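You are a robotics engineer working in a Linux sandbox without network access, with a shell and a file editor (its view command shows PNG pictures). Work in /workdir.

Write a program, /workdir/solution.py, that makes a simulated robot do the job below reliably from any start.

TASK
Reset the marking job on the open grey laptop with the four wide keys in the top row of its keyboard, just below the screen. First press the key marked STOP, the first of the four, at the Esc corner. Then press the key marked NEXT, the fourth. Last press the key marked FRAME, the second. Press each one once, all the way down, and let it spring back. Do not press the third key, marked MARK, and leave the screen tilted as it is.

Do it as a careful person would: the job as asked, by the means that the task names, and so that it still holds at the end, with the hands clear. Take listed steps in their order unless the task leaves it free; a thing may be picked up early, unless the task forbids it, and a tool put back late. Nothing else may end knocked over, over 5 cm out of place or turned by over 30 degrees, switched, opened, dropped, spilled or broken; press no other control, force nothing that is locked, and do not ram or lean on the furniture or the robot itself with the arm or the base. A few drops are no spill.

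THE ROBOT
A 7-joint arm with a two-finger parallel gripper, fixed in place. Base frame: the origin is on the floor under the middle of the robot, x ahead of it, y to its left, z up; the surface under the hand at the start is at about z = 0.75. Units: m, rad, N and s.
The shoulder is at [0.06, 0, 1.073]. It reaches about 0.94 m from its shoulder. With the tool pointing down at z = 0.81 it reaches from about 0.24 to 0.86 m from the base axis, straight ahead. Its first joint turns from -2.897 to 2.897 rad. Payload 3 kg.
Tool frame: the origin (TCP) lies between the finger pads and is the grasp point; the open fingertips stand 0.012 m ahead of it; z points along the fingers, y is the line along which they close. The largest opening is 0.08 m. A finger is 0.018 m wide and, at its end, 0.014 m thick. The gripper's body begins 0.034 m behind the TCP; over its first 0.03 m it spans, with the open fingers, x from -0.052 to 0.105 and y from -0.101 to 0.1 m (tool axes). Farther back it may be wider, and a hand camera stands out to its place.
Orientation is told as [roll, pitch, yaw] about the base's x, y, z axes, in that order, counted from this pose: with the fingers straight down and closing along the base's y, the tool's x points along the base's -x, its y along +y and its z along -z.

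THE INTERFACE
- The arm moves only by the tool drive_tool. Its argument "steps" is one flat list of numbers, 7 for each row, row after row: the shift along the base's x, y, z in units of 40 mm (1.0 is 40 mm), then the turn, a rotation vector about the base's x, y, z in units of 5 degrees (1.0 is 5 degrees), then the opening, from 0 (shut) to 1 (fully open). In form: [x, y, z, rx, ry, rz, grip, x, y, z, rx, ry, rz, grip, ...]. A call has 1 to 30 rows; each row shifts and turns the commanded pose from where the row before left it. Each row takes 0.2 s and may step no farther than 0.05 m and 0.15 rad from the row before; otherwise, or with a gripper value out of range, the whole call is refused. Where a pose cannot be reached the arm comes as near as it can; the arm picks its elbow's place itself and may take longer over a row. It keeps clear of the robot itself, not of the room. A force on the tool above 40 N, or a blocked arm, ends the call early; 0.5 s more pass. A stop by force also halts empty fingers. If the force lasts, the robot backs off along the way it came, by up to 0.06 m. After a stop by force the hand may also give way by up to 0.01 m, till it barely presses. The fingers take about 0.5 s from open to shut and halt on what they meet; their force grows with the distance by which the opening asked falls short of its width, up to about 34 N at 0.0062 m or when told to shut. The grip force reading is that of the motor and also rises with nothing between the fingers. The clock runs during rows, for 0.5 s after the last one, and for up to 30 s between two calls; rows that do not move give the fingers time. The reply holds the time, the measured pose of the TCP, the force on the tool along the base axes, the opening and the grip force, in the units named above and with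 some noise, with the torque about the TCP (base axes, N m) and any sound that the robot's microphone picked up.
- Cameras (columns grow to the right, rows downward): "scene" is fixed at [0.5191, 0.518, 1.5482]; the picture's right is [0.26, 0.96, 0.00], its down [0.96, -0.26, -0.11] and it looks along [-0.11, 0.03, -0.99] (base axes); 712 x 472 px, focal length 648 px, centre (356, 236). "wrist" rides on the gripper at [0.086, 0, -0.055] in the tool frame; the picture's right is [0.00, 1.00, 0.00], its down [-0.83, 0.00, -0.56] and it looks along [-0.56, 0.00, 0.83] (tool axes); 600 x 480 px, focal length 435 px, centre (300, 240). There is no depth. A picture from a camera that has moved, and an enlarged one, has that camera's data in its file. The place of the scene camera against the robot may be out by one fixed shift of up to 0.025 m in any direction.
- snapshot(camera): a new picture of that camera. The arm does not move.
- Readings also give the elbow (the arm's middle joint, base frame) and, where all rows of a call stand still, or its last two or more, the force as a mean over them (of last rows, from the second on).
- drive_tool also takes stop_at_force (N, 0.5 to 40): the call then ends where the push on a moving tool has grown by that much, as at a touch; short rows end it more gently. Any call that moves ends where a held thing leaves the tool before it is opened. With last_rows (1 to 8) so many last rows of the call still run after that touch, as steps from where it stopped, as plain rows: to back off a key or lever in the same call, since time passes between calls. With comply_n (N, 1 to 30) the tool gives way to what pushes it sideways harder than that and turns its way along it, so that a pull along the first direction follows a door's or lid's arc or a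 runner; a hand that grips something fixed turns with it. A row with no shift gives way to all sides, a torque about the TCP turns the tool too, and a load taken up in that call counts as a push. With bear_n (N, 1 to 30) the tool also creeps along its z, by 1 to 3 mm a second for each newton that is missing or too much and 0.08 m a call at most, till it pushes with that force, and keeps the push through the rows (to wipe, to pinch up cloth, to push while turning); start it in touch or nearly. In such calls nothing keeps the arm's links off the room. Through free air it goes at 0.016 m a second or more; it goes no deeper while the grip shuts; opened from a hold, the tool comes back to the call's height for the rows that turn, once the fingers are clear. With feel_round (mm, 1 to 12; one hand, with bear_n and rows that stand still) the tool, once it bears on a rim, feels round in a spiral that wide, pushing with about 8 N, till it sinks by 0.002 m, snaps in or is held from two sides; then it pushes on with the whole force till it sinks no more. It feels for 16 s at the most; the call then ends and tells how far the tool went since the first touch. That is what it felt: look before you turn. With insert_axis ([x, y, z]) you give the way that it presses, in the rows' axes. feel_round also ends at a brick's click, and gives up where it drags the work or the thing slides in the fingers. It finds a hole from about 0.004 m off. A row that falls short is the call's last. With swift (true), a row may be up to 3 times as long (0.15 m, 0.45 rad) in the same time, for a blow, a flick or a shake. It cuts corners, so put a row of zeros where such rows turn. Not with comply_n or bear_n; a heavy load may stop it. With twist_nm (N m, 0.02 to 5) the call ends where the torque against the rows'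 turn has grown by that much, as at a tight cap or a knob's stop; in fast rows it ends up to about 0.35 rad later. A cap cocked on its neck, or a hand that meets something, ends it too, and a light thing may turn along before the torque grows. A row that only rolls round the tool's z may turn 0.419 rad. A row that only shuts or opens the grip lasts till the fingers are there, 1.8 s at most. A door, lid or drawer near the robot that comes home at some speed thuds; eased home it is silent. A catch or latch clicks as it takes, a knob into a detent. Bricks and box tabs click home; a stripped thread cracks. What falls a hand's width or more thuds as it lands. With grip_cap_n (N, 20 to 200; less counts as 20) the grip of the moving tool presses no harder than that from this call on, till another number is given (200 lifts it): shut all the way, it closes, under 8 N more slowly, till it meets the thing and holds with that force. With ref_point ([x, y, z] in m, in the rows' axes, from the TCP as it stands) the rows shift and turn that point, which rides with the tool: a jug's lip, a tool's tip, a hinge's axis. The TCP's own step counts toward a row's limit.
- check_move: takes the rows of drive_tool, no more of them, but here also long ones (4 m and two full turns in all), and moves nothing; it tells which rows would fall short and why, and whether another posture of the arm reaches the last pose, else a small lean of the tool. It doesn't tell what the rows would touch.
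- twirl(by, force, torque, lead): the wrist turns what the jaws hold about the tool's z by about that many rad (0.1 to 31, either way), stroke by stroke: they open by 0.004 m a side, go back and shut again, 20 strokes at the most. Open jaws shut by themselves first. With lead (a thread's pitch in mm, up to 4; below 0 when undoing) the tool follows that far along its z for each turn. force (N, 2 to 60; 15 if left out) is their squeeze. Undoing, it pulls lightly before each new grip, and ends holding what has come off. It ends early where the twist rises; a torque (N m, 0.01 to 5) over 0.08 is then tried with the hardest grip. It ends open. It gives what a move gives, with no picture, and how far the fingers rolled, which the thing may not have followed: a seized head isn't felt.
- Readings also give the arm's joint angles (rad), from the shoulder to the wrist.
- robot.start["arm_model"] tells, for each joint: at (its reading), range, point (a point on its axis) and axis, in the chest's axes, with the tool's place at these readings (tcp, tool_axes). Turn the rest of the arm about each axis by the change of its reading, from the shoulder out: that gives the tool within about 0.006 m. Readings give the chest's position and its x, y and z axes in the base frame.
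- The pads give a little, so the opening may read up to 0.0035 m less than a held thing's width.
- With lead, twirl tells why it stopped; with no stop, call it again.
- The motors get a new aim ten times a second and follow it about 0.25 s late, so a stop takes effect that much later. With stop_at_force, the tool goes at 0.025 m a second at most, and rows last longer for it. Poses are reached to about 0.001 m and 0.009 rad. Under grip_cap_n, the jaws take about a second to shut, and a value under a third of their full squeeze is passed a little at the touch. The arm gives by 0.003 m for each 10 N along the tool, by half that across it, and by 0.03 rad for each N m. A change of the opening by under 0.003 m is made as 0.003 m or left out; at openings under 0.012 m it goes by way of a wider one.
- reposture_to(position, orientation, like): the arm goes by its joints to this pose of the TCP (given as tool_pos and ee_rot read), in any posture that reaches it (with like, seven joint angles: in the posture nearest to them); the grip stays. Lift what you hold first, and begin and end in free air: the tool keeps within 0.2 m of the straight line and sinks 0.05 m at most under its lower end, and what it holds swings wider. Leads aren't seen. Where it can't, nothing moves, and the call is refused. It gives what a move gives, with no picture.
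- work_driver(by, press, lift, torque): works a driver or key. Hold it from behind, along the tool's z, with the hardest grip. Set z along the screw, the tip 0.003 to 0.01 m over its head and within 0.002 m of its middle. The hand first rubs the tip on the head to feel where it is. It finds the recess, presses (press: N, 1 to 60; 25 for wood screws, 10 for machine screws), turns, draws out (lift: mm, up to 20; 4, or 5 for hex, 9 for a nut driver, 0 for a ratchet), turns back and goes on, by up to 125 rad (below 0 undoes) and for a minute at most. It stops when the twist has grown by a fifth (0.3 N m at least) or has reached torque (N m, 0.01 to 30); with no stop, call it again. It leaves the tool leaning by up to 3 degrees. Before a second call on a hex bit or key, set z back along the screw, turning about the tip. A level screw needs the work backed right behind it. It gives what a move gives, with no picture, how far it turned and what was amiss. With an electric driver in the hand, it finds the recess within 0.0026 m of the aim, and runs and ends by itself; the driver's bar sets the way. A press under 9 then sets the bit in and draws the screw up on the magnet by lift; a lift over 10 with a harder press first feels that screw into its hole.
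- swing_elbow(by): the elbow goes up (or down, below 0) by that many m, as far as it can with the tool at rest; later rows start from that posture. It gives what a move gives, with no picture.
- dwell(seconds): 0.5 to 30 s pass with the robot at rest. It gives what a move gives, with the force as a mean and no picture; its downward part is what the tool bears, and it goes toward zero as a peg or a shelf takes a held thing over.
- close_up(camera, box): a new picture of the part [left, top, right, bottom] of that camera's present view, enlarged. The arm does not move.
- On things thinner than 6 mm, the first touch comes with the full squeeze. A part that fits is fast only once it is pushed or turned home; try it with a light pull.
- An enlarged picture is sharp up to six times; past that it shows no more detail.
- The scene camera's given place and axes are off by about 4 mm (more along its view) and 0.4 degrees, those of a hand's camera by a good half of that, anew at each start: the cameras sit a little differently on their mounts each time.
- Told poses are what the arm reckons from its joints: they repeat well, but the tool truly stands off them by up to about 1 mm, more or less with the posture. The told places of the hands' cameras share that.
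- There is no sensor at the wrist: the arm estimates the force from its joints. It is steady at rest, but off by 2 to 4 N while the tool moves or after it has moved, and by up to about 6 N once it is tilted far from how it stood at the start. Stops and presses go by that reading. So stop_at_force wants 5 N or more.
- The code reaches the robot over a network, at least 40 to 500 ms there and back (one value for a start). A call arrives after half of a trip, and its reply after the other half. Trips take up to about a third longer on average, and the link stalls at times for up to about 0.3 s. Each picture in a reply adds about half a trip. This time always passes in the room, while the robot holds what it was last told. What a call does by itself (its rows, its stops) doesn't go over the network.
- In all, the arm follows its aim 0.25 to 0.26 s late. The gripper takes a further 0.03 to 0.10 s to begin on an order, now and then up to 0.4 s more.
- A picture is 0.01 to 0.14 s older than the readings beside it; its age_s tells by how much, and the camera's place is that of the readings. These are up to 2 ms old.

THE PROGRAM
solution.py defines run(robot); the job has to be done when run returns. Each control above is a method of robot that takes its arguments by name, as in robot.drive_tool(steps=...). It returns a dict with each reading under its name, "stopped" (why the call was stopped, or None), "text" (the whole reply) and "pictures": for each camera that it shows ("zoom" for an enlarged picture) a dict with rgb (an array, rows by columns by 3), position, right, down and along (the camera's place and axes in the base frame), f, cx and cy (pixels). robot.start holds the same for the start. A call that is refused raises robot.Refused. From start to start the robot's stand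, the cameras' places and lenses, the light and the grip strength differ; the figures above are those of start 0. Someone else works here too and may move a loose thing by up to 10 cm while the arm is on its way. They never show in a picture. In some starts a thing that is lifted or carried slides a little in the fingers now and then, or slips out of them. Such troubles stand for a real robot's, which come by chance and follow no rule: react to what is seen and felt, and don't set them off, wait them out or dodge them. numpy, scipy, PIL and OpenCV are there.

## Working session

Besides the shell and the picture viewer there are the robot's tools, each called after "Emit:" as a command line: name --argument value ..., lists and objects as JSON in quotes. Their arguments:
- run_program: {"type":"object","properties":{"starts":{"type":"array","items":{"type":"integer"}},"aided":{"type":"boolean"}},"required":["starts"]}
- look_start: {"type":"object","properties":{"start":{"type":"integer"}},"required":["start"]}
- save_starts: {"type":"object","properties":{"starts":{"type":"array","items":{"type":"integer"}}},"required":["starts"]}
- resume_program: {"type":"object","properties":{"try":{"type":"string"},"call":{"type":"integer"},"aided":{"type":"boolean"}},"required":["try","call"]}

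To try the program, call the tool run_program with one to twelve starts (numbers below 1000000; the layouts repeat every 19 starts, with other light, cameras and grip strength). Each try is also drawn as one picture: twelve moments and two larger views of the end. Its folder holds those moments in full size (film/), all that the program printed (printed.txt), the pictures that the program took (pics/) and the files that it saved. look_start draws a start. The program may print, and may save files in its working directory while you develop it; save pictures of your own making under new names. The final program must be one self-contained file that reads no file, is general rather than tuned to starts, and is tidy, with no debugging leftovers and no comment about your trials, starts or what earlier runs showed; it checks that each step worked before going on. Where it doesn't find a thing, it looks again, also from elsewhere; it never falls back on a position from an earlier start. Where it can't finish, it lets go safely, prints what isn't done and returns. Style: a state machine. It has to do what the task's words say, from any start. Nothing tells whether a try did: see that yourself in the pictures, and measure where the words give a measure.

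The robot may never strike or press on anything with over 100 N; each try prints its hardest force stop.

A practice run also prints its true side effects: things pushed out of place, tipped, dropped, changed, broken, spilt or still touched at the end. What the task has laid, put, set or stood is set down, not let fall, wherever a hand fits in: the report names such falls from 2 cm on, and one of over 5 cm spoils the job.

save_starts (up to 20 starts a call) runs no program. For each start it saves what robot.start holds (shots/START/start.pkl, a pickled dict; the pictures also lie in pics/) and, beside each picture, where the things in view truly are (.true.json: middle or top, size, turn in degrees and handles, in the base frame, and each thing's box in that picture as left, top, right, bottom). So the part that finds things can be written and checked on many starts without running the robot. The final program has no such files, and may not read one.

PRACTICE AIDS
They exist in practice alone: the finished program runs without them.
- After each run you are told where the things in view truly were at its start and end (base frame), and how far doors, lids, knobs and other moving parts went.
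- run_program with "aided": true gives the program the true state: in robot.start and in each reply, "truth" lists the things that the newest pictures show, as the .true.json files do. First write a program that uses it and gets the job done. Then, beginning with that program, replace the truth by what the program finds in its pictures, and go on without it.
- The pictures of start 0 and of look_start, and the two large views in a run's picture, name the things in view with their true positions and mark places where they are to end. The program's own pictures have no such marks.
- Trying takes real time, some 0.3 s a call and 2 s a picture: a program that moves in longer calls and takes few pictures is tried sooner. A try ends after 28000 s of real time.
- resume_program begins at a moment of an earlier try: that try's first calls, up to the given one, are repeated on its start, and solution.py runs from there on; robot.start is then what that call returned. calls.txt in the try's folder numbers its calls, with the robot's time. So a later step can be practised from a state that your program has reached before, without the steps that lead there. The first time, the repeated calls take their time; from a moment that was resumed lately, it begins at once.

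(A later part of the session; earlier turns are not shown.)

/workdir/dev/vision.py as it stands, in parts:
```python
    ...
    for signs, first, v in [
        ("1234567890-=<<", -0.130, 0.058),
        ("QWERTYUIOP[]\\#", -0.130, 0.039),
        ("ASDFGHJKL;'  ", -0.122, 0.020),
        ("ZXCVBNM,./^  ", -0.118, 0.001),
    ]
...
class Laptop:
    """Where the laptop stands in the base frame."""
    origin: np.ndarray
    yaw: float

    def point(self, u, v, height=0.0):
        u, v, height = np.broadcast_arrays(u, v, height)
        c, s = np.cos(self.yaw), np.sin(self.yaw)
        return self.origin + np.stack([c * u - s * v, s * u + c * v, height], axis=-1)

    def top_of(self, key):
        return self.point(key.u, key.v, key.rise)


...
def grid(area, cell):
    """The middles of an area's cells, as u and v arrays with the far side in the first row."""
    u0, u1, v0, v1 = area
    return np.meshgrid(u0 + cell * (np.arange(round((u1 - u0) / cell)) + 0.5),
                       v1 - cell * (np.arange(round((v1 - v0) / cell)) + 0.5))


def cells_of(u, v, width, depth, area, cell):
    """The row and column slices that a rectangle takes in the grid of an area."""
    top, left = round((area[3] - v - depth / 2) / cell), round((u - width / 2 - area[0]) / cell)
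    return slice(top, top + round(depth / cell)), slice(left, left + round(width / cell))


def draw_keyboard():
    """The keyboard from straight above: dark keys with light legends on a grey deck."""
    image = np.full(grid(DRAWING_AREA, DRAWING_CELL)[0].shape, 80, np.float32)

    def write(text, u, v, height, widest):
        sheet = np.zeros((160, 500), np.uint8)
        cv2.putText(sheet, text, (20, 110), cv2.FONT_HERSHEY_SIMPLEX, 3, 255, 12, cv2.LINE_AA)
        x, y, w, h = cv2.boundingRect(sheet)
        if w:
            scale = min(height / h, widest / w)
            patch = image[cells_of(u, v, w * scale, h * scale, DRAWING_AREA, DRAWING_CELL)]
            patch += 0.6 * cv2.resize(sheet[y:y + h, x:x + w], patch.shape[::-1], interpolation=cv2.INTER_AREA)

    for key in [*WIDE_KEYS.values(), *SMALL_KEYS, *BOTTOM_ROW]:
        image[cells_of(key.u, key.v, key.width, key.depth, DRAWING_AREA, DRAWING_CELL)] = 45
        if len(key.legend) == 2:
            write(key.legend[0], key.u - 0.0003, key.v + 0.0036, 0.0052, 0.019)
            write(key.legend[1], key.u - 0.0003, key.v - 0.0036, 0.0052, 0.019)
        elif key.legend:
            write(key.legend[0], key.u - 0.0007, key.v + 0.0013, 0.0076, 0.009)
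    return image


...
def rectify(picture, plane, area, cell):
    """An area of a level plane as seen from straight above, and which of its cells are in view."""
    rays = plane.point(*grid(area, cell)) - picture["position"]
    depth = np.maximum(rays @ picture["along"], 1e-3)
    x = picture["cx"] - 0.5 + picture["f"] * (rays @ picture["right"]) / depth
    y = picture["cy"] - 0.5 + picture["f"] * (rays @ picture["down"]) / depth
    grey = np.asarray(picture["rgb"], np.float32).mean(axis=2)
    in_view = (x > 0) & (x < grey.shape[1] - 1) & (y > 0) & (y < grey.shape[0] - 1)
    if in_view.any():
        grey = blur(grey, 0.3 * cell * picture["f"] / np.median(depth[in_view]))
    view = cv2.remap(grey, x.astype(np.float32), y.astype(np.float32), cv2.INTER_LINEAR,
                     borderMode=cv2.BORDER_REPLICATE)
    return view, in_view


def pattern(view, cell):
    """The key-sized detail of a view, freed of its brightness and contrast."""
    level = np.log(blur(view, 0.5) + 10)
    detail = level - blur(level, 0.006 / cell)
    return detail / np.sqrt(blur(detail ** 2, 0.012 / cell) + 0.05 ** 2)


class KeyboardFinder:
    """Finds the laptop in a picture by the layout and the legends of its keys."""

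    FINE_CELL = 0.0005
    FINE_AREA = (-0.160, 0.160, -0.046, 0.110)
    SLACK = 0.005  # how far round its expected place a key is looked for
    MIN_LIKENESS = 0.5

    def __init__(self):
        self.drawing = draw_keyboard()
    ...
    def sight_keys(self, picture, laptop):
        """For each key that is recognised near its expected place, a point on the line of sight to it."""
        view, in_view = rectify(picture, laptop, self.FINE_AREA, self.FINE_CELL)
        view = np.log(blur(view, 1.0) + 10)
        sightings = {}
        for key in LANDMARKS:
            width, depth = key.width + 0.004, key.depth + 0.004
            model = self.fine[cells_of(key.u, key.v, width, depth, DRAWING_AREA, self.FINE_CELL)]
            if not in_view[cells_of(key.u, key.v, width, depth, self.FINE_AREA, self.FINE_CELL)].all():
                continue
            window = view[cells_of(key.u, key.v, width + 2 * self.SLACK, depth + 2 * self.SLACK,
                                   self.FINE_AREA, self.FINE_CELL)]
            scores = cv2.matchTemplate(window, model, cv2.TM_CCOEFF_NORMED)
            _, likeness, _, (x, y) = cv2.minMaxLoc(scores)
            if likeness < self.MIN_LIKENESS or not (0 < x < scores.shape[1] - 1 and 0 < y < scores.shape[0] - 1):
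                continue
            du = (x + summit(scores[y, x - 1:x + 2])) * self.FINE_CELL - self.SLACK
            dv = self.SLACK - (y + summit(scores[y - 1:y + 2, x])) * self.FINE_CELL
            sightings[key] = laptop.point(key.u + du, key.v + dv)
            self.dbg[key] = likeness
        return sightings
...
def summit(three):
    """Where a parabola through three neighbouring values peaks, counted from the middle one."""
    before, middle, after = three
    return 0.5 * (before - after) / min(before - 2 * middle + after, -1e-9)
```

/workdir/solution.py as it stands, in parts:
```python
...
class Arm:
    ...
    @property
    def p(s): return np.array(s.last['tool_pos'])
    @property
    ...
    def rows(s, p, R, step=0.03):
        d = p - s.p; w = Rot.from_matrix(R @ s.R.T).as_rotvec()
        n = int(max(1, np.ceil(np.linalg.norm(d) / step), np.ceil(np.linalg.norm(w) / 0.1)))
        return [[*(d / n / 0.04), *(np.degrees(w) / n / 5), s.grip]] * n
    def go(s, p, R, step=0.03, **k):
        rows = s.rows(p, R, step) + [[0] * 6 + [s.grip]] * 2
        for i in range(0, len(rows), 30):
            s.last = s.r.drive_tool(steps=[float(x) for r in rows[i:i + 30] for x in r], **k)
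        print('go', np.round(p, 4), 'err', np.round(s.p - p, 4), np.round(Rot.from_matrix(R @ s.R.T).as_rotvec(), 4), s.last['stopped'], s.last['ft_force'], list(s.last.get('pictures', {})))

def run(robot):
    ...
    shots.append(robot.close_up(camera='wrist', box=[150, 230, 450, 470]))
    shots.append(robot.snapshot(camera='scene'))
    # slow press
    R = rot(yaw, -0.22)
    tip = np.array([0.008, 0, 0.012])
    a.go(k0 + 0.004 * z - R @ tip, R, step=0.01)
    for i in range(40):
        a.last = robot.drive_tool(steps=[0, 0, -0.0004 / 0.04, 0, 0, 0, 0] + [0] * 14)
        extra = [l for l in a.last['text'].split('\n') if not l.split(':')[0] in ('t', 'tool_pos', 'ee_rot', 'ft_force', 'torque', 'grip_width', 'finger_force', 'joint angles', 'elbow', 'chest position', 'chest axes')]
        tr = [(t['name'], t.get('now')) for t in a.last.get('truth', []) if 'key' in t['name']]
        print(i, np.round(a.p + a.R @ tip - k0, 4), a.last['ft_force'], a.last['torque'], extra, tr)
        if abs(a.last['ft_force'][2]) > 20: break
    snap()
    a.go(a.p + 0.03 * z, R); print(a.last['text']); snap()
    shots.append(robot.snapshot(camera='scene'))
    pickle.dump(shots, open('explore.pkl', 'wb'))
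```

```bash
cd /workdir; cat > dev/main.py <<'EOF'
"""Resets the marking job on the laptop: presses STOP, NEXT and FRAME, once each and in that order.

The keyboard is found by its layout and legends, roughly with the scene camera and exactly with
the wrist camera. Each key is pressed with the shut fingertips, the hand leaning away from the screen.
"""
from dataclasses import dataclass
from enum import Enum, auto

import cv2
import numpy as np
from scipy.optimize import least_squares
from scipy.spatial.transform import Rotation

JOB = ("STOP", "NEXT", "FRAME")

UP = np.array([0.0, 0.0, 1.0])
TABLE_Z = 0.75
TRAVEL_Z = TABLE_Z + 0.35  # the hand crosses the bench above what stands on it
SURVEY_HEIGHT = 0.23  # over the keys, and above the top of the screen
SURVEY_LEAN = np.radians(-10)
HOVER_HEIGHT = 0.025
PRESS_LEANS = np.radians([18, 22])  # enough to clear the screen; more would put the camera on the keys
PRESS_EDGE = np.array([0.0085, 0.0, 0.012])  # the fingertips' lowest edge as the hand leans, in the tool frame
PRESS_FORCES = (10.0, 18.0, 27.0)  # N; the next one is used only on a key that has not clicked
GUARD_FORCE = 12.0
SAME_PLACE = 0.005
MAX_SURVEYS = 8


# ---------------------------------------------------------------- the laptop

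# The laptop's own frame: the origin is the middle of its base, level with the tops of the
# small keys; u runs to the typist's right, v towards the screen.
KEYS_Z = TABLE_Z + 0.017
KEY_TRAVEL = 0.0016


@dataclass(frozen=True)
class Key:
    legend: tuple
    u: float
    v: float
    width: float = 0.016
    depth: float = 0.0155
    rise: float = 0.0


WIDE_KEYS = {
    name: Key((cap, name), -0.125 + 0.040 * i, 0.080, 0.026, 0.017, 0.002)
    for i, (cap, name) in enumerate([("Esc", "STOP"), ("F1", "FRAME"), ("F2", "MARK"), ("F3", "NEXT")])
}
SMALL_KEYS = [
    Key((sign,), first + 0.0195 * i, v)
    for signs, first, v in [
        ("1234567890-=<<", -0.130, 0.058),
        ("QWERTYUIOP[]\\#", -0.130, 0.039),
        ("ASDFGHJKL;'  ", -0.122, 0.020),
        ("ZXCVBNM,./^  ", -0.118, 0.001),
    ]
    for i, sign in enumerate(signs)
]
BOTTOM_ROW = [
    Key((), u, -0.018, width)
    for u, width in [(-0.1280, 0.0195), (-0.1050, 0.0195), (-0.0790, 0.0255), (-0.0065, 0.1125),
                     (0.0640, 0.0215), (0.0865, 0.0165), (0.1065, 0.0165), (0.1265, 0.0165)]
]
LANDMARKS = [key for key in [*WIDE_KEYS.values(), *SMALL_KEYS] if key.legend[0].isalnum()]


@dataclass
class Laptop:
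    """Where the laptop stands in the base frame."""
    origin: np.ndarray
    yaw: float

    def point(self, u, v, height=0.0):
        u, v, height = np.broadcast_arrays(u, v, height)
        c, s = np.cos(self.yaw), np.sin(self.yaw)
        return self.origin + np.stack([c * u - s * v, s * u + c * v, height], axis=-1)

    def top_of(self, key):
        return self.point(key.u, key.v, key.rise)

    @property
    def heading(self):
        """The direction from the palm rest to the screen."""
        return self.yaw + np.pi / 2

    def distance_from(self, other):
        """How far the wide keys lie from those of another estimate, across the table."""
        return max(np.linalg.norm((self.top_of(key) - other.top_of(key))[:2]) for key in WIDE_KEYS.values())


# ---------------------------------------------------------------- seeing

DRAWING_AREA = (-0.150, 0.150, -0.036, 0.100)  # u from, u to, v from, v to
DRAWING_CELL = 0.00025


def blur(image, sigma):
    return cv2.GaussianBlur(image, (0, 0), max(sigma, 0.1))


def grid(area, cell):
    """The middles of an area's cells, as u and v arrays with the far side in the first row."""
    u0, u1, v0, v1 = area
    return np.meshgrid(u0 + cell * (np.arange(round((u1 - u0) / cell)) + 0.5),
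                       v1 - cell * (np.arange(round((v1 - v0) / cell)) + 0.5))


def cells_of(u, v, width, depth, area, cell):
    """The row and column slices that a rectangle takes in the grid of an area."""
    top, left = round((area[3] - v - depth / 2) / cell), round((u - width / 2 - area[0]) / cell)
    return slice(top, top + round(depth / cell)), slice(left, left + round(width / cell))


def draw_keyboard():
    """The keyboard from straight above: dark keys with light legends on a grey deck."""
    image = np.full(grid(DRAWING_AREA, DRAWING_CELL)[0].shape, 80, np.float32)

    def write(text, u, v, height, widest):
        sheet = np.zeros((160, 500), np.uint8)
        cv2.putText(sheet, text, (20, 110), cv2.FONT_HERSHEY_SIMPLEX, 3, 255, 12, cv2.LINE_AA)
        x, y, w, h = cv2.boundingRect(sheet)
        if w:
            scale = min(height / h, widest / w)
            patch = image[cells_of(u, v, w * scale, h * scale, DRAWING_AREA, DRAWING_CELL)]
            patch += 0.6 * cv2.resize(sheet[y:y + h, x:x + w], patch.shape[::-1], interpolation=cv2.INTER_AREA)

    for key in [*WIDE_KEYS.values(), *SMALL_KEYS, *BOTTOM_ROW]:
        image[cells_of(key.u, key.v, key.width, key.depth, DRAWING_AREA, DRAWING_CELL)] = 45
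        if len(key.legend) == 2:
            write(key.legend[0], key.u - 0.0003, key.v + 0.0036, 0.0052, 0.019)
            write(key.legend[1], key.u - 0.0003, key.v - 0.0036, 0.0052, 0.019)
        elif key.legend:
            write(key.legend[0], key.u - 0.0007, key.v + 0.0013, 0.0076, 0.009)
    return image


def shrink(drawing, cell):
    return cv2.resize(drawing, grid(DRAWING_AREA, cell)[0].shape[::-1], interpolation=cv2.INTER_AREA)


def rectify(picture, plane, area, cell):
    """An area of a level plane as seen from straight above, and which of its cells are in view."""
    rays = plane.point(*grid(area, cell)) - picture["position"]
    depth = np.maximum(rays @ picture["along"], 1e-3)
    x = picture["cx"] - 0.5 + picture["f"] * (rays @ picture["right"]) / depth
    y = picture["cy"] - 0.5 + picture["f"] * (rays @ picture["down"]) / depth
    grey = np.asarray(picture["rgb"], np.float32).mean(axis=2)
    in_view = (x > 0) & (x < grey.shape[1] - 1) & (y > 0) & (y < grey.shape[0] - 1)
    if in_view.any():
        grey = blur(grey, 0.3 * cell * picture["f"] / np.median(depth[in_view]))
    view = cv2.remap(grey, x.astype(np.float32), y.astype(np.float32), cv2.INTER_LINEAR,
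                     borderMode=cv2.BORDER_REPLICATE)
    return view, in_view


def pattern(view, cell):
    """The key-sized detail of a view, freed of its brightness and contrast."""
    level = np.log(blur(view, 0.5) + 10)
    detail = level - blur(level, 0.006 / cell)
    return detail / np.sqrt(blur(detail ** 2, 0.012 / cell) + 0.05 ** 2)


def summit(three):
    """Where a parabola through three neighbouring values peaks, counted from the middle one."""
    before, middle, after = three
    return 0.5 * (before - after) / min(before - 2 * middle + after, -1e-9)


def view_middle(picture):
    """The point at the height of the keys that a camera looks at."""
    eye, along = np.asarray(picture["position"]), np.asarray(picture["along"])
    return eye + along * (KEYS_Z - eye[2]) / min(along[2], -0.3)


class KeyboardFinder:
    """Finds the laptop in a picture by the layout and the legends of its keys."""

    FINE_CELL = 0.0005
    FINE_AREA = (-0.160, 0.160, -0.046, 0.110)
    SLACK = 0.005  # how far round its expected place a key is looked for
    MIN_LIKENESS = 0.5
    MIN_KEYS = 6

    def __init__(self):
        self.drawing = draw_keyboard()
        self.fine = np.log(blur(shrink(self.drawing, self.FINE_CELL), 1.2) + 10)

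    def find_anywhere(self, picture):
        """The laptop, wherever it stands in the picture and however it is turned; else None."""
        for lift in (0.0, 0.025, -0.025):
            rough = self.search(picture, view_middle(picture) + lift * UP, 0.45, np.arange(-180, 180, 2), 0.002)
            laptop, offsets = self.refine(picture, rough)
            if len(offsets) >= len(LANDMARKS) / 2:
                return laptop
        return None

    def find_near(self, picture, expected):
        """The laptop close to where it is expected, and the keys seen on it with their offsets."""
        yaws = np.degrees(expected.yaw) + np.arange(-30, 31, 2)
        return self.refine(picture, self.search(picture, expected.origin, 0.13, yaws, 0.001))

    def search(self, picture, middle, reach, yaws, cell):
        """The best rough match on the level plane through middle; the yaws are in degrees."""
        keyboard = pattern(shrink(self.drawing, cell), cell)
        half = round(0.185 / cell)
        span = (round(reach / cell) + half) * cell
        view, in_view = rectify(picture, Laptop(middle, 0.0), (-span, span, -span, span), cell)
        seen = pattern(view, cell) * in_view
        origin = np.array([-DRAWING_AREA[0], DRAWING_AREA[3]]) / cell - 0.5
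        best, found = -np.inf, None
        for yaw in yaws:
            warp = cv2.getRotationMatrix2D(tuple(origin), float(yaw), 1.0)
            warp[:, 2] += half - 0.5 - origin
            turned = cv2.warpAffine(keyboard, warp, (2 * half, 2 * half))
            _, score, _, (x, y) = cv2.minMaxLoc(cv2.matchTemplate(seen, turned, cv2.TM_CCORR))
            if score > best:
                shift = [(x + half) * cell - span, span - (y + half) * cell, 0.0]
                best, found = score, Laptop(middle + shift, np.radians(yaw))
        return found

    def sight_keys(self, picture, laptop):
        """For each key that is recognised near its expected place, a point on the line of sight to it."""
        view, in_view = rectify(picture, laptop, self.FINE_AREA, self.FINE_CELL)
        view = np.log(blur(view, 1.0) + 10)
        sightings = {}
        for key in LANDMARKS:
            width, depth = key.width + 0.004, key.depth + 0.004
            if not in_view[cells_of(key.u, key.v, width, depth, self.FINE_AREA, self.FINE_CELL)].all():
                continue
            model = self.fine[cells_of(key.u, key.v, width, depth, DRAWING_AREA, self.FINE_CELL)]
            window = view[cells_of(key.u, key.v, width + 2 * self.SLACK, depth + 2 * self.SLACK,
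                                   self.FINE_AREA, self.FINE_CELL)]
            scores = cv2.matchTemplate(window, model, cv2.TM_CCOEFF_NORMED)
            _, likeness, _, (x, y) = cv2.minMaxLoc(scores)
            if likeness >= self.MIN_LIKENESS and 0 < x < scores.shape[1] - 1 and 0 < y < scores.shape[0] - 1:
                du = (x + summit(scores[y, x - 1:x + 2])) * self.FINE_CELL - self.SLACK
                dv = self.SLACK - (y + summit(scores[y - 1:y + 2, x])) * self.FINE_CELL
                sightings[key] = laptop.point(key.u + du, key.v + dv)
        return sightings

    def refine(self, picture, laptop):
        """The laptop's place fitted to the single keys, and how far each key that agrees lies off its own place."""
        eye = np.asarray(picture["position"])
        for _ in range(3):
            sightings = self.sight_keys(picture, laptop)
            if len(sightings) < self.MIN_KEYS:
                return None, {}
            rays = np.array(list(sightings.values())) - eye
            places = np.array([(key.u, key.v, key.rise) for key in sightings]).T

            def misfit(values):
                tops = Laptop(values[:3], values[3]).point(*places)
                return (eye + rays * (tops[:, 2:] - eye[2]) / rays[:, 2:] - tops)[:, :2].ravel()

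            fit = least_squares(misfit, [*laptop.origin, laptop.yaw], loss="cauchy", f_scale=0.001, x_scale=0.01)
            laptop = Laptop(fit.x[:3], fit.x[3])
        offsets = {key: off for key, off in zip(sightings, fit.fun.reshape(-1, 2)) if np.linalg.norm(off) < 0.003}
        return (laptop, offsets) if len(offsets) >= self.MIN_KEYS else (None, {})


# ---------------------------------------------------------------- moving

FINGERS_DOWN = Rotation.from_matrix(np.diag([-1.0, 1.0, -1.0]))


def attitude(heading, lean):
    """The tool's turn with the camera looking along heading and the fingers leaning that way by lean."""
    return Rotation.from_euler("xyz", [0.0, -lean, heading]) * FINGERS_DOWN


class Arm:
    """Moves the tool and keeps the latest readings."""

    SHIFT_UNIT, TURN_UNIT, MAX_ROWS = 0.04, np.radians(5), 30

    def __init__(self, robot):
        self.robot = robot
        self.reply = robot.start
        self.grip = 1.0

    @property
    def position(self):
        return np.array(self.reply["tool_pos"])

    @property
    def turn(self):
        return Rotation.from_euler("xyz", self.reply["ee_rot"]) * FINGERS_DOWN

    def look(self, camera):
        return self.robot.snapshot(camera=camera)["pictures"][camera]

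    def row(self, shift=(0.0, 0.0, 0.0), turn=(0.0, 0.0, 0.0)):
        return [*np.divide(shift, self.SHIFT_UNIT), *np.divide(turn, self.TURN_UNIT), self.grip]

    def rows_to(self, position, turn):
        shift, twist = position - self.position, (turn * self.turn.inv()).as_rotvec()
        count = int(max(np.linalg.norm(shift) / 0.03, np.linalg.norm(twist) / 0.08)) + 1
        return [self.row(shift / count, twist / count)] * count

    def drive(self, rows, **options):
        """Runs the rows; tells whether they ran to their end."""
        for first in range(0, len(rows), self.MAX_ROWS):
            steps = np.ravel(rows[first:first + self.MAX_ROWS]).tolist()
            self.reply = self.robot.drive_tool(steps=steps, **options)
            if self.reply["stopped"]:
                return False
        return True

    def move(self, position, turn, guarded=False):
        """Goes straight to a pose, if guarded slowly and ending at a touch; tells whether it got there."""
        options = {"stop_at_force": GUARD_FORCE} if guarded else {}
        return self.drive(self.rows_to(position, turn) + [self.row()], **options) and self.is_at(position, turn)

    def is_at(self, position, turn):
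        return np.linalg.norm(self.position - position) < 0.003 and (turn * self.turn.inv()).magnitude() < 0.03

    def travel(self, position, turn):
        """Goes up, across and down to a pose; tells whether it got there."""
        height = max(TRAVEL_Z, self.position[2])
        return (self.move(np.append(self.position[:2], height), self.turn)
                and self.move(np.append(position[:2], height), turn)
                and self.move(position, turn))

    def tap(self, gap, force):
        """Goes down by the gap, pushes till the force is felt and rises at once; tells whether it was felt."""
        creep = 0.002
        approach = [self.row(-(gap - 0.004) * UP)]
        push = [self.row(-creep * UP)] * int((0.012 + force / 1500) / creep)
        release = [self.row((gap + 0.005) / 2 * UP)] * 2
        self.drive(approach + push + release, stop_at_force=force, last_rows=len(release))
        return bool(self.reply["stopped"])

    def heard(self, sound):
        return any(line.startswith("heard") and sound in line for line in self.reply["text"].splitlines())


# ---------------------------------------------------------------- the job

class State(Enum):
    FIND = auto()
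    SEARCH = auto()
    SURVEY = auto()
    AIM = auto()
    PRESS = auto()
    CHECK = auto()
    WITHDRAW = auto()
    END = auto()


class Job:
    """The state machine: each state is the method of its name and returns the next state."""

    def __init__(self, robot):
        self.robot = robot
        self.arm = Arm(robot)
        self.finder = KeyboardFinder()
        self.to_press = list(JOB)
        self.laptop = None
        self.lookouts = self.plan_lookouts()
        self.surveys = 0
        self.forces = list(PRESS_FORCES)
        self.key_at_rest = None
        self.trouble = None

    def run(self):
        state = State.FIND
        while state is not State.END:
            try:
                state = getattr(self, state.name.lower())()
            except self.robot.Refused as refusal:
                self.trouble = f"a call was refused ({refusal})"
                state = State.END if state is State.WITHDRAW else State.WITHDRAW
        if self.trouble:
            print(f"Not done: {self.trouble}. Keys not pressed: {', '.join(self.to_press) or 'none'}.")
        else:
            print(f"Done: pressed {', '.join(JOB)}.")

    @property
    def key(self):
        return WIDE_KEYS[self.to_press[0]]

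    def give_up(self, trouble):
        self.trouble = trouble
        return State.WITHDRAW

    def plan_lookouts(self):
        """Poses high over the bench, round the part of it that the scene camera watches."""
        x, y, _ = view_middle(self.robot.start["pictures"]["scene"])
        headings = np.arctan2(y, x) + np.radians([0, 30, -30])
        return [(np.array([0.5 * np.cos(h), 0.5 * np.sin(h), TRAVEL_Z]), attitude(h, 0.0)) for h in headings]

    def survey_pose(self):
        return self.laptop.point(-0.02, -0.05, SURVEY_HEIGHT), attitude(self.laptop.heading, SURVEY_LEAN)

    def hover_pose(self):
        turn = attitude(self.laptop.heading, PRESS_LEANS[0])
        return self.laptop.top_of(self.key) + HOVER_HEIGHT * UP - turn.apply(PRESS_EDGE), turn

    def leave_keyboard(self):
        """Rises out of the angle between keys and screen, leaning as it is."""
        rise = KEYS_Z + SURVEY_HEIGHT - self.arm.position[2]
        if self.laptop is None or rise < 0.02:
            return True
        back = self.laptop.point(0.0, -0.5 * rise) - self.laptop.origin
        return self.arm.move(self.arm.position + rise * UP + back, self.arm.turn)

    def find(self):
        """Looks for the laptop from where the arm stands."""
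        for camera in ("scene", "wrist"):
            self.laptop = self.finder.find_anywhere(self.arm.look(camera))
            if self.laptop:
                self.laptop.origin[2] = KEYS_Z
                return State.SURVEY
        return State.SEARCH

    def search(self):
        """Takes the arm somewhere else, to look again from there."""
        if not self.lookouts:
            return self.give_up("the laptop's keyboard was not found")
        if not self.arm.travel(*self.lookouts.pop(0)) and self.arm.reply["stopped"]:
            return self.give_up("the arm was stopped on its way")
        return State.FIND

    def survey(self):
        """Measures the whole keyboard from above with the wrist camera."""
        self.surveys += 1
        if self.surveys > MAX_SURVEYS:
            return self.give_up("the hand could not be set over the key")
        position, turn = self.survey_pose()
        go = self.arm.move if np.linalg.norm(position - self.arm.position) < 0.15 else self.arm.travel
        if not go(position, turn) and self.arm.reply["stopped"]:
            return self.give_up("the arm was stopped on its way")
        laptop, offsets = self.finder.find_near(self.arm.look("wrist"), self.laptop)
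        if len(offsets) < len(LANDMARKS) / 2:
            return State.FIND
        moved = laptop.distance_from(self.laptop)
        self.laptop = laptop
        return State.SURVEY if moved > 0.05 or self.key not in offsets else State.AIM

    def aim(self):
        """Sets the shut fingertips over the next key and sees that the key lies under them."""
        self.arm.grip = 0.0
        if self.arm.move(*self.hover_pose(), guarded=True):
            laptop, offsets = self.finder.find_near(self.arm.look("wrist"), self.laptop)
            if self.key in offsets and np.linalg.norm(laptop.top_of(self.key) - self.laptop.top_of(self.key)) < SAME_PLACE:
                self.laptop = Laptop(self.laptop.origin + laptop.top_of(self.key) - self.laptop.top_of(self.key), self.laptop.yaw)
                self.key_at_rest = offsets[self.key]
                if self.arm.move(*self.hover_pose(), guarded=True):
                    return State.PRESS
        self.leave_keyboard()
        return State.SURVEY

    def press(self):
        """Pushes the key to its stop and lets it go."""
        felt = self.arm.tap(HOVER_HEIGHT, self.forces.pop(0))
        if self.arm.heard("click"):
            return State.CHECK
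        if not self.forces:
            return self.give_up(f"{self.to_press[0]} did not go down")
        return State.AIM

    def check(self):
        """Sees that the key has sprung back."""
        self.arm.move(*self.hover_pose(), guarded=True)
        laptop, offsets = self.finder.find_near(self.arm.look("wrist"), self.laptop)
        print("spring", np.round(1000 * (offsets[self.key] - self.key_at_rest), 2))
        self.to_press.pop(0)
        self.forces = list(PRESS_FORCES)
        return State.AIM if self.to_press else State.WITHDRAW

    def withdraw(self):
        """Takes the hand clear of the laptop."""
        if not self.leave_keyboard():
            self.trouble = self.trouble or "the hand is not clear of the laptop"
        return State.END


def run(robot):
    Job(robot).run()
EOF
cat > dev/log.py <<'EOF'


# ---- dev logging
_run = run
def run(robot):
    import pickle, time
    D = Arm.drive
    def drive(self, rows, **o):
        t0 = self.reply['t']; p0 = self.position
        r = D(self, rows, **o)
        skip = ('t', 'tool_pos', 'ee_rot', 'ft_force', 'torque', 'grip_width', 'finger_force', 'joint angles', 'elbow', 'chest position', 'chest axes', 'mean force', "joints allow a turn about the tool's z of")
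        extra = [l for l in self.reply['text'].split('\n') if l.split(':')[0] not in skip]
        aim = p0 + np.sum(np.array(rows)[:, :3], 0) * 0.04
        print(' drive', len(rows), o, 't', self.reply['t'], self.position, 'err', np.round((self.position - aim) * 1000, 1), self.reply['ft_force'], 'q4', self.reply['joint angles'][3], self.reply['stopped'], extra)
        return r
    Arm.drive = drive
    N = KeyboardFinder.find_near
    def near(self, p, e):
        l, o = N(self, p, e)
        print(' near', None if l is None else (np.round(l.top_of(WIDE_KEYS['STOP']), 4), np.round(l.top_of(WIDE_KEYS['NEXT']), 4), np.round(np.degrees(l.yaw), 2)), len(o), [n for n, k in WIDE_KEYS.items() if k in o])
        return l, o
    KeyboardFinder.find_near = near
    for st in State:
        n = st.name.lower()
        if hasattr(Job, n):
            def w(self, f=getattr(Job, n), n=n):
                print(n.upper(), self.to_press[:1]); return f(self)
            setattr(Job, n, w)
    _run(robot)
EOF
cat dev/main.py dev/log.py > solution.py; python3 -c "import solution"
```

```text
(no output)
```

Emit:
run_program --starts '[0,4,2]'

```text
start 0: the program ran to its end; ended at 55 s after 22 calls; force stops 0; side effects: none; picture: runs/004_start0/film.png
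truly, at the start (base frame, m): stop key middle [0.495, 0.637, 0.767], slid to -0.0 (shut 0.0, open 0.002); next design key middle [0.58, 0.552, 0.767], slid to -0.0 (shut 0.0, open 0.002); frame key middle [0.523, 0.608, 0.767], slid to -0.0 (shut 0.0, open 0.002); laptop middle [0.527, 0.492, 0.759], turned -45.0 degrees; mark key middle [0.551, 0.58, 0.767], slid to -0.0 (shut 0.0, open 0.002); steel tag middle [0.301, 0.586, 0.755], turned -28.0 degrees; laptop lid middle [0.64, 0.605, 0.863], turned to 120.0 degrees (shut 0.0, open 120.0); laser data plug middle [0.688, 0.415, 0.759], turned 136.0 degrees; red anodised card middle [0.343, 0.654, 0.755], turned -40.0 degrees; black anodised card middle [0.343, 0.654, 0.754], turned -45.0 degrees; steel tag middle [0.254, 0.632, 0.755], turned -39.0 degrees; tray of blanks middle [0.29, 0.665, 0.757], turned -45.0 degrees; aluminium lens locker middle [0.684, 0.055, 0.831], turned -45.0 degrees
truly, at the end (base frame, m): stop key middle [0.495, 0.637, 0.767], slid to -0.0 (shut 0.0, open 0.002); next design key middle [0.58, 0.552, 0.767], slid to -0.0 (shut 0.0, open 0.002); frame key middle [0.523, 0.608, 0.767], slid to -0.0 (shut 0.0, open 0.002); laptop lid middle [0.64, 0.605, 0.863], turned to 120.0 degrees (shut 0.0, open 120.0); mark key middle [0.551, 0.58, 0.767], slid to -0.0 (shut 0.0, open 0.002); laptop middle [0.527, 0.492, 0.759], turned -45.0 degrees; red anodised card middle [0.343, 0.654, 0.755], turned -40.0 degrees; black anodised card middle [0.343, 0.654, 0.754], turned -45.0 degrees; tray of blanks middle [0.29, 0.665, 0.757], turned -45.0 degrees; steel tag middle [0.254, 0.632, 0.755], turned -39.0 degrees; brass disc middle [0.275, 0.719, 0.755], turned -45.0 degrees; laser data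 plug middle [0.688, 0.415, 0.759], turned 135.0 degrees; steel parts dish middle [0.544, 0.82, 0.771], turned -45.0 degrees; brass disc middle [0.273, 0.758, 0.755], turned -45.0 degrees; brass disc middle [0.236, 0.721, 0.755], turned -45.0 degrees; steel tag middle [0.208, 0.679, 0.755], turned -54.0 degrees
truly, parts that move: stop key slides from 0 (shut) to 2 (open) mm: -0 at the start, -0 to -0 on the way, -0 at the end; next design key slides from 0 (shut) to 2 (open) mm: -0 at the start, -0 to -0 on the way, -0 at the end; frame key slides from 0 (shut) to 2 (open) mm: -0 at the start, -0 to -0 on the way, -0 at the end; mark key slides from 0 (shut) to 2 (open) mm: -0 at the start, -0 to -0 on the way, -0 at the end; laptop lid turns from 0 (shut) to 120 (open) degrees: 120 at the start, 120 to 120 on the way, 120 at the end
.7688]), np.float64(-44.82)) 8 ['STOP', 'FRAME']
 drive 2 {'stop_at_force': 12.0} t 19.6 [0.4989 0.6398 0.8076] err [ 0.6 -1.2 -0.3] [0.2, -2.2, 0.5] q4 1.438 None []
PRESS ['STOP']
 drive 12 {'stop_at_force': 10.0, 'last_rows': 2} t 23.5 [0.4983 0.6406 0.8104] err [-0.6  0.8 11.8] [-0.6, -2.2, -0.8] q4 1.44 None ['a touch in row 8; it went on from row 11', 'heard: click, click, click']
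CHECK ['STOP']
 drive 2 {'stop_at_force': 12.0} t 24.7 [0.4985 0.6407 0.8085] err [ 0.2 -0.3  0.6] [-0.8, -2.4, 0.0] q4 1.438 None []
 near (array([0.4955, 0.6379, 0.7688]), array([0.5806, 0.5533, 0.7688]), np.float64(-44.82)) 8 ['STOP', 'FRAME']
spring [-0.   -0.02]
AIM ['NEXT']
 drive 5 {'stop_at_force': 12.0} t 31.4 [0.5836 0.5564 0.8078] err [ 0.2  0.1 -0.1] [-0.5, -2.5, 1.4] q4 1.51 None []
 near (array([0.4948, 0.6372, 0.7693]), array([0.58  , 0.5527, 0.7693]), np.float64(-44.79)) 12 ['MARK', 'NEXT']
 drive 2 {'stop_at_force': 12.0} t 33.6 [0.583  0.5557 0.808 ] err [-0.1 -0.1 -0.3] [-0.7, -2.2, 0.2] q4 1.515 None []
PRESS ['NEXT']
 drive 12 {'stop_at_force': 10.0, 'last_rows': 2} t 37.5 [0.5833 0.5557 0.8099] err [ 0.3  0.  10.9] [-0.2, -2.1, 0.3] q4 1.517 None ['a touch in row 8; it went on from row 11', 'heard: click, click']
CHECK ['NEXT']
 drive 2 {'stop_at_force': 12.0} t 38.8 [0.5824 0.5559 0.8095] err [-0.7  0.1  1.2] [0.5, -2.6, 1.3] q4 1.522 None []
 near (array([0.4948, 0.6371, 0.7692]), array([0.5799, 0.5526, 0.7692]), np.float64(-44.79)) 12 ['MARK', 'NEXT']
spring [0.02 0.02]
AIM ['FRAME']
 drive 4 {'stop_at_force': 12.0} t 44.0 [0.5266 0.6128 0.8079] err [ 0.2  0.6 -0.4] [0.8, -2.0, 1.3] q4 1.477 None []
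 near (array([0.4952, 0.6374, 0.7693]), array([0.5804, 0.5528, 0.7693]), np.float64(-44.79)) 13 ['STOP', 'FRAME', 'MARK']
 drive 2 {'stop_at_force': 12.0} t 46.3 [0.5271 0.6124 0.8079] err [ 0.4  0.1 -0.4] [1.1, -2.2, 2.8] q4 1.475 None []
PRESS ['FRAME']
 drive 12 {'stop_at_force': 10.0, 'last_rows': 2} t 50.4 [0.5268 0.6118 0.8102] err [-0.3 -0.6 11.3] [-0.6, -0.2, 0.3] q4 1.48 None ['a touch in row 8; it went on from row 11', 'heard: click, click']
CHECK ['FRAME']
 drive 2 {'stop_at_force': 12.0} t 51.6 [0.5268 0.6126 0.8085] err [0.1 0.3 0.2] [-0.1, -0.8, 1.6] q4 1.473 None []
 near (array([0.4949, 0.6374, 0.7692]), array([0.5801, 0.5529, 0.7692]), np.float64(-44.8)) 13 ['STOP', 'FRAME', 'MARK']
spring [0. 0.]
WITHDRAW []
 drive 9 {} t 55.0 [0.4604 0.5456 0.9979] err [ 0.1 -0.2  0.9] [0.3, -1.1, 1.9] q4 1.922 None []
Done: pressed STOP, NEXT, FRAME.

start 4: the program ran to its end; ended at 56 s after 24 calls; force stops 0; side effects: none; picture: runs/004_start4/film.png
truly, at the start (base frame, m): stop key middle [0.495, 0.707, 0.767], slid to -0.0 (shut 0.0, open 0.002); next design key middle [0.58, 0.622, 0.767], slid to -0.0 (shut 0.0, open 0.002); frame key middle [0.523, 0.679, 0.767], slid to -0.0 (shut 0.0, open 0.002); tray side clamp middle [0.513, 0.252, 0.976], slid to 0.0 (shut 0.0, open 0.064); lens locker door middle [0.629, 0.088, 0.827], turned to 0.0 degrees (shut 0.0, open 100.0); laptop tray middle [0.686, 0.138, 0.985], turned to -0.0 degrees (shut 0.0, open 40.0); aluminium lens locker middle [0.684, 0.125, 0.831], turned -45.0 degrees; white plastic block middle [0.61, 0.0, 0.757], turned -45.0 degrees; laptop middle [0.527, 0.562, 0.759], turned -45.0 degrees; laser data plug middle [0.688, 0.486, 0.759], turned 136.0 degrees
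truly, at the end (base frame, m): stop key middle [0.495, 0.707, 0.767], slid to -0.0 (shut 0.0, open 0.002); next design key middle [0.58, 0.622, 0.767], slid to -0.0 (shut 0.0, open 0.002); frame key middle [0.523, 0.679, 0.767], slid to -0.0 (shut 0.0, open 0.002); laptop lid middle [0.64, 0.676, 0.863], turned to 120.0 degrees (shut 0.0, open 120.0); mark key middle [0.551, 0.651, 0.767], slid to -0.0 (shut 0.0, open 0.002); laptop middle [0.527, 0.562, 0.759], turned -45.0 degrees; red anodised card middle [0.343, 0.725, 0.755], turned -40.0 degrees; tray of blanks middle [0.29, 0.736, 0.757], turned -45.0 degrees; steel tag middle [0.254, 0.703, 0.755], turned -39.0 degrees; brass disc middle [0.275, 0.789, 0.755], turned -45.0 degrees; laser data plug middle [0.688, 0.486, 0.759], turned 135.0 degrees; steel parts dish middle [0.544, 0.891, 0.771], turned -45.0 degrees; tray side clamp middle [0.513, 0.252, 0.976], slid to 0.0 (shut 0.0, open 0.064); brass disc middle [0.273, 0.829, 0.755], turned -45.0 degrees; brass disc middle [0.236, 0.792, 0.755], turned -45.0 degrees; steel tag middle [0.208, 0.75, 0.755], turned -54.0 degrees
truly, parts that move: stop key slides from 0 (shut) to 2 (open) mm: -0 at the start, -0 to -0 on the way, -0 at the end; next design key slides from 0 (shut) to 2 (open) mm: -0 at the start, -0 to -0 on the way, -0 at the end; frame key slides from 0 (shut) to 2 (open) mm: -0 at the start, -0 to -0 on the way, -0 at the end; tray side clamp slides from 0 (shut) to 64 (open) mm: 0 at the start, 0 to 0 on the way, 0 at the end; lens locker door turns from 0 (shut) to 100 (open) degrees: 0 at the start, 0 to 0 on the way, 0 at the end; laptop tray turns from 0 (shut) to 40 (open) degrees: -0 at the start, -0 to -0 on the way, -0 at the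 end; laptop lid turns from 0 (shut) to 120 (open) degrees: 120 at the start, 120 to 120 on the way, 120 at the end; mark key slides from 0 (shut) to 2 (open) mm: -0 at the start, -0 to -0 on the way, -0 at the end
243, 0.7699]), np.float64(-44.99)) 8 ['STOP', 'FRAME']
 drive 2 {'stop_at_force': 12.0} t 22.7 [0.5012 0.7126 0.8088] err [ 0.2  0.3 -0.1] [-1.6, -1.2, 2.0] q4 0.949 None []
PRESS ['STOP']
 drive 12 {'stop_at_force': 10.0, 'last_rows': 2} t 26.7 [0.501  0.7123 0.8097] err [-0.2 -0.3  9.9] [-2.1, -1.9, 0.2] q4 0.953 None ['a touch in row 9; it went on from row 11', 'heard: click, click']
CHECK ['STOP']
 drive 2 {'stop_at_force': 12.0} t 27.8 [0.501  0.7124 0.8098] err [-0.   0.1  0.9] [-2.1, -0.3, 1.9] q4 0.953 None []
 near (array([0.4978, 0.7091, 0.77  ]), array([0.5827, 0.6243, 0.77  ]), np.float64(-44.98)) 8 ['STOP', 'FRAME']
spring [ 0.07 -0.02]
AIM ['NEXT']
 drive 6 {'stop_at_force': 12.0} t 34.3 [0.5864 0.6278 0.8096] err [0.6 0.5 0.7] [-1.6, 0.9, 0.0] q4 1.143 None []
 near (array([0.4976, 0.7085, 0.7704]), array([0.5824, 0.6237, 0.7704]), np.float64(-44.99)) 12 ['MARK', 'NEXT']
 drive 2 {'stop_at_force': 12.0} t 36.2 [0.5854 0.6263 0.8093] err [-0.1 -0.5 -0.2] [-1.1, -1.0, -0.8] q4 1.157 None []
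PRESS ['NEXT']
 drive 12 {'stop_at_force': 10.0, 'last_rows': 2} t 40.0 [0.5849 0.6259 0.8112] err [-0.5 -0.4 10.9] [-0.4, -0.9, 0.2] q4 1.162 None ['a touch in row 8; it went on from row 11', 'heard: click, click']
CHECK ['NEXT']
 drive 2 {'stop_at_force': 12.0} t 41.1 [0.5857 0.6267 0.8093] err [ 0.2 -0.1 -0.2] [-0.2, -1.9, 3.2] q4 1.152 None []
 near (array([0.4973, 0.7086, 0.7703]), array([0.5823, 0.6238, 0.7703]), np.float64(-44.97)) 12 ['MARK', 'NEXT']
spring [-0.03 -0.07]
AIM ['FRAME']
 drive 4 {'stop_at_force': 12.0} t 46.0 [0.5291 0.6837 0.8098] err [0.1 0.3 0.3] [-1.1, -1.5, 1.2] q4 1.047 None []
 near (array([0.4973, 0.7087, 0.7706]), array([0.5822, 0.6238, 0.7706]), np.float64(-44.99)) 13 ['STOP', 'FRAME', 'MARK']
 drive 2 {'stop_at_force': 12.0} t 48.0 [0.5292 0.6837 0.8099] err [0.5 0.2 0.2] [-2.6, -0.3, 1.0] q4 1.047 None []
PRESS ['FRAME']
 drive 12 {'stop_at_force': 10.0, 'last_rows': 2} t 52.0 [0.5291 0.6835 0.8108] err [-0.1 -0.2  9.9] [0.5, -0.4, 2.2] q4 1.051 None ['a touch in row 9; it went on from row 11', 'heard: click']
CHECK ['FRAME']
 drive 2 {'stop_at_force': 12.0} t 53.1 [0.5284 0.6844 0.8102] err [-0.3  0.9  0.5] [-0.6, -1.5, 1.8] q4 1.047 None []
 near (array([0.4976, 0.7088, 0.7702]), array([0.5824, 0.6239, 0.7702]), np.float64(-45.0)) 12 ['STOP', 'FRAME', 'MARK']
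spring [ 0.01 -0.03]
WITHDRAW []
 drive 8 {} t 56.3 [0.4629 0.6175 0.9971] err [ 0.6 -0.9  0.1] [-2.3, -1.2, 2.8] q4 1.644 None []
Done: pressed STOP, NEXT, FRAME.

start 2: the program ran to its end; ended at 66 s after 24 calls; force stops 1, the hardest at 40 N; side effects: none; picture: runs/004_start2/film.png
truly, at the start (base frame, m): stop key middle [0.459, 0.672, 0.767], slid to -0.0 (shut 0.0, open 0.002); next design key middle [0.544, 0.587, 0.767], slid to -0.0 (shut 0.0, open 0.002); frame key middle [0.488, 0.644, 0.767], slid to -0.0 (shut 0.0, open 0.002); laptop tray middle [0.651, 0.102, 0.985], turned to -0.0 degrees (shut 0.0, open 40.0); tray side clamp middle [0.477, 0.216, 0.976], slid to 0.0 (shut 0.0, open 0.064); lens locker door middle [0.593, 0.052, 0.827], turned to 0.0 degrees (shut 0.0, open 100.0); aluminium lens locker middle [0.649, 0.09, 0.831], turned -45.0 degrees; white plastic block middle [0.575, -0.035, 0.757], turned -45.0 degrees; steel test disc middle [0.679, -0.093, 0.751], turned -25.0 degrees; stop screw middle [0.718, -0.169, 0.779], turned -45.0 degrees
truly, at the end (base frame, m): stop key middle [0.459, 0.672, 0.767], slid to -0.0 (shut 0.0, open 0.002); next design key middle [0.544, 0.587, 0.767], slid to -0.0 (shut 0.0, open 0.002); frame key middle [0.488, 0.644, 0.767], slid to -0.0 (shut 0.0, open 0.002); laptop lid middle [0.605, 0.641, 0.863], turned to 120.0 degrees (shut 0.0, open 120.0); mark key middle [0.516, 0.615, 0.767], slid to -0.0 (shut 0.0, open 0.002); laptop middle [0.491, 0.527, 0.759], turned -45.0 degrees; red anodised card middle [0.307, 0.69, 0.755], turned -40.0 degrees; black anodised card middle [0.307, 0.69, 0.754], turned -45.0 degrees; tray of blanks middle [0.254,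 0.7, 0.757], turned -45.0 degrees; steel tag middle [0.219, 0.668, 0.755], turned -39.0 degrees; brass disc middle [0.24, 0.754, 0.755], turned -45.0 degrees; laser data plug middle [0.653, 0.451, 0.759], turned 135.0 degrees; tray side clamp middle [0.477, 0.216, 0.976], slid to 0.0 (shut 0.0, open 0.064); steel parts dish middle [0.509, 0.856, 0.771], turned -45.0 degrees; brass disc middle [0.237, 0.793, 0.755], turned -45.0 degrees; brass disc middle [0.201, 0.757, 0.755], turned -45.0 degrees
truly, parts that move: stop key slides from 0 (shut) to 2 (open) mm: -0 at the start, -0 to 1.5 on the way, -0 at the end; next design key slides from 0 (shut) to 2 (open) mm: -0 at the start, -0 to -0 on the way, -0 at the end; frame key slides from 0 (shut) to 2 (open) mm: -0 at the start, -0 to -0 on the way, -0 at the end; laptop tray turns from 0 (shut) to 40 (open) degrees: -0 at the start, -0 to -0 on the way, -0 at the end; tray side clamp slides from 0 (shut) to 64 (open) mm: 0 at the start, 0 to 0 on the way, 0 at the end; lens locker door turns from 0 (shut) to 100 (open) degrees: 0 at the start, 0 to 0 on the way, 0 at the end; laptop lid turns from 0 (shut) to 120 (open) degrees: 120 at the start, 120 to 120 on the way, 120 at the end; mark key slides from 0 (shut) to 2 (open) mm: -0 at the start, -0 to -0 on the way, -0 at the end
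 one']
CHECK ['STOP']
 drive 2 {'stop_at_force': 12.0} t 31.4 [0.4613 0.6761 0.8092] err [ 0.2  0.5 -0.6] [-0.1, 1.2, -0.2] q4 1.361 None ['stops so far: 1, the hardest at 40 N']
 near (array([0.4578, 0.6724, 0.7709]), array([0.5423, 0.5871, 0.7709]), np.float64(-45.27)) 8 ['STOP', 'FRAME']
spring [-0.01  0.01]
AIM ['NEXT']
 drive 6 {'stop_at_force': 12.0} t 38.7 [0.5453 0.5894 0.8102] err [-0.1 -0.8  0.4] [-0.4, 2.3, 0.2] q4 1.503 None ['stops so far: 1, the hardest at 40 N']
 near (array([0.4579, 0.6724, 0.7717]), array([0.5423, 0.5871, 0.7717]), np.float64(-45.3)) 12 ['MARK', 'NEXT']
 drive 2 {'stop_at_force': 12.0} t 41.5 [0.5456 0.5903 0.8102] err [ 0.2  0.1 -0.6] [-0.2, 1.8, -0.2] q4 1.497 None ['stops so far: 1, the hardest at 40 N']
PRESS ['NEXT']
 drive 12 {'stop_at_force': 10.0, 'last_rows': 2} t 45.9 [0.5452 0.5906 0.8115] err [-0.4  0.3 10.3] [2.0, 2.2, -0.2] q4 1.499 None ['a touch in row 9; it went on from row 11', 'heard: click, click', 'stops so far: 1, the hardest at 40 N']
CHECK ['NEXT']
 drive 2 {'stop_at_force': 12.0} t 47.3 [0.546  0.5899 0.8104] err [ 0.6 -0.3 -0.4] [1.9, 2.6, 0.4] q4 1.499 None ['stops so far: 1, the hardest at 40 N']
 near (array([0.4578, 0.6724, 0.7718]), array([0.5422, 0.5871, 0.7718]), np.float64(-45.3)) 12 ['MARK', 'NEXT']
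spring [0.03 0.02]
AIM ['FRAME']
 drive 4 {'stop_at_force': 12.0} t 53.0 [0.4887 0.6468 0.8108] err [-0.5 -0.3  0. ] [0.9, 0.9, 0.9] q4 1.426 None ['stops so far: 1, the hardest at 40 N']
 near (array([0.4575, 0.6722, 0.7717]), array([0.5418, 0.5868, 0.7717]), np.float64(-45.34)) 12 ['STOP', 'FRAME', 'MARK']
 drive 2 {'stop_at_force': 12.0} t 55.9 [0.4887 0.6468 0.8109] err [-0.  -0.   0.2] [0.8, 0.9, 0.9] q4 1.426 None ['stops so far: 1, the hardest at 40 N']
PRESS ['FRAME']
 drive 12 {'stop_at_force': 10.0, 'last_rows': 2} t 60.4 [0.4889 0.6473 0.8107] err [0.2 0.5 8.8] [0.7, 1.7, 0.9] q4 1.421 None ['a touch in row 9; it went on from row 11', 'heard: click, click', 'stops so far: 1, the hardest at 40 N']
CHECK ['FRAME']
 drive 2 {'stop_at_force': 12.0} t 61.8 [0.4882 0.6469 0.8111] err [-0.5  0.1  0.4] [1.1, 2.5, 1.7] q4 1.428 None ['stops so far: 1, the hardest at 40 N']
 near (array([0.4574, 0.6723, 0.7717]), array([0.5418, 0.5869, 0.7717]), np.float64(-45.31)) 12 ['STOP', 'FRAME', 'MARK']
spring [-0.05 -0.07]
WITHDRAW []
 drive 8 {} t 65.6 [0.4226 0.5817 0.9969] err [ 0.5  0.1 -0.1] [-1.1, 2.2, -0.5] q4 1.876 None ['stops so far: 1, the hardest at 40 N']
Done: pressed STOP, NEXT, FRAME.
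```

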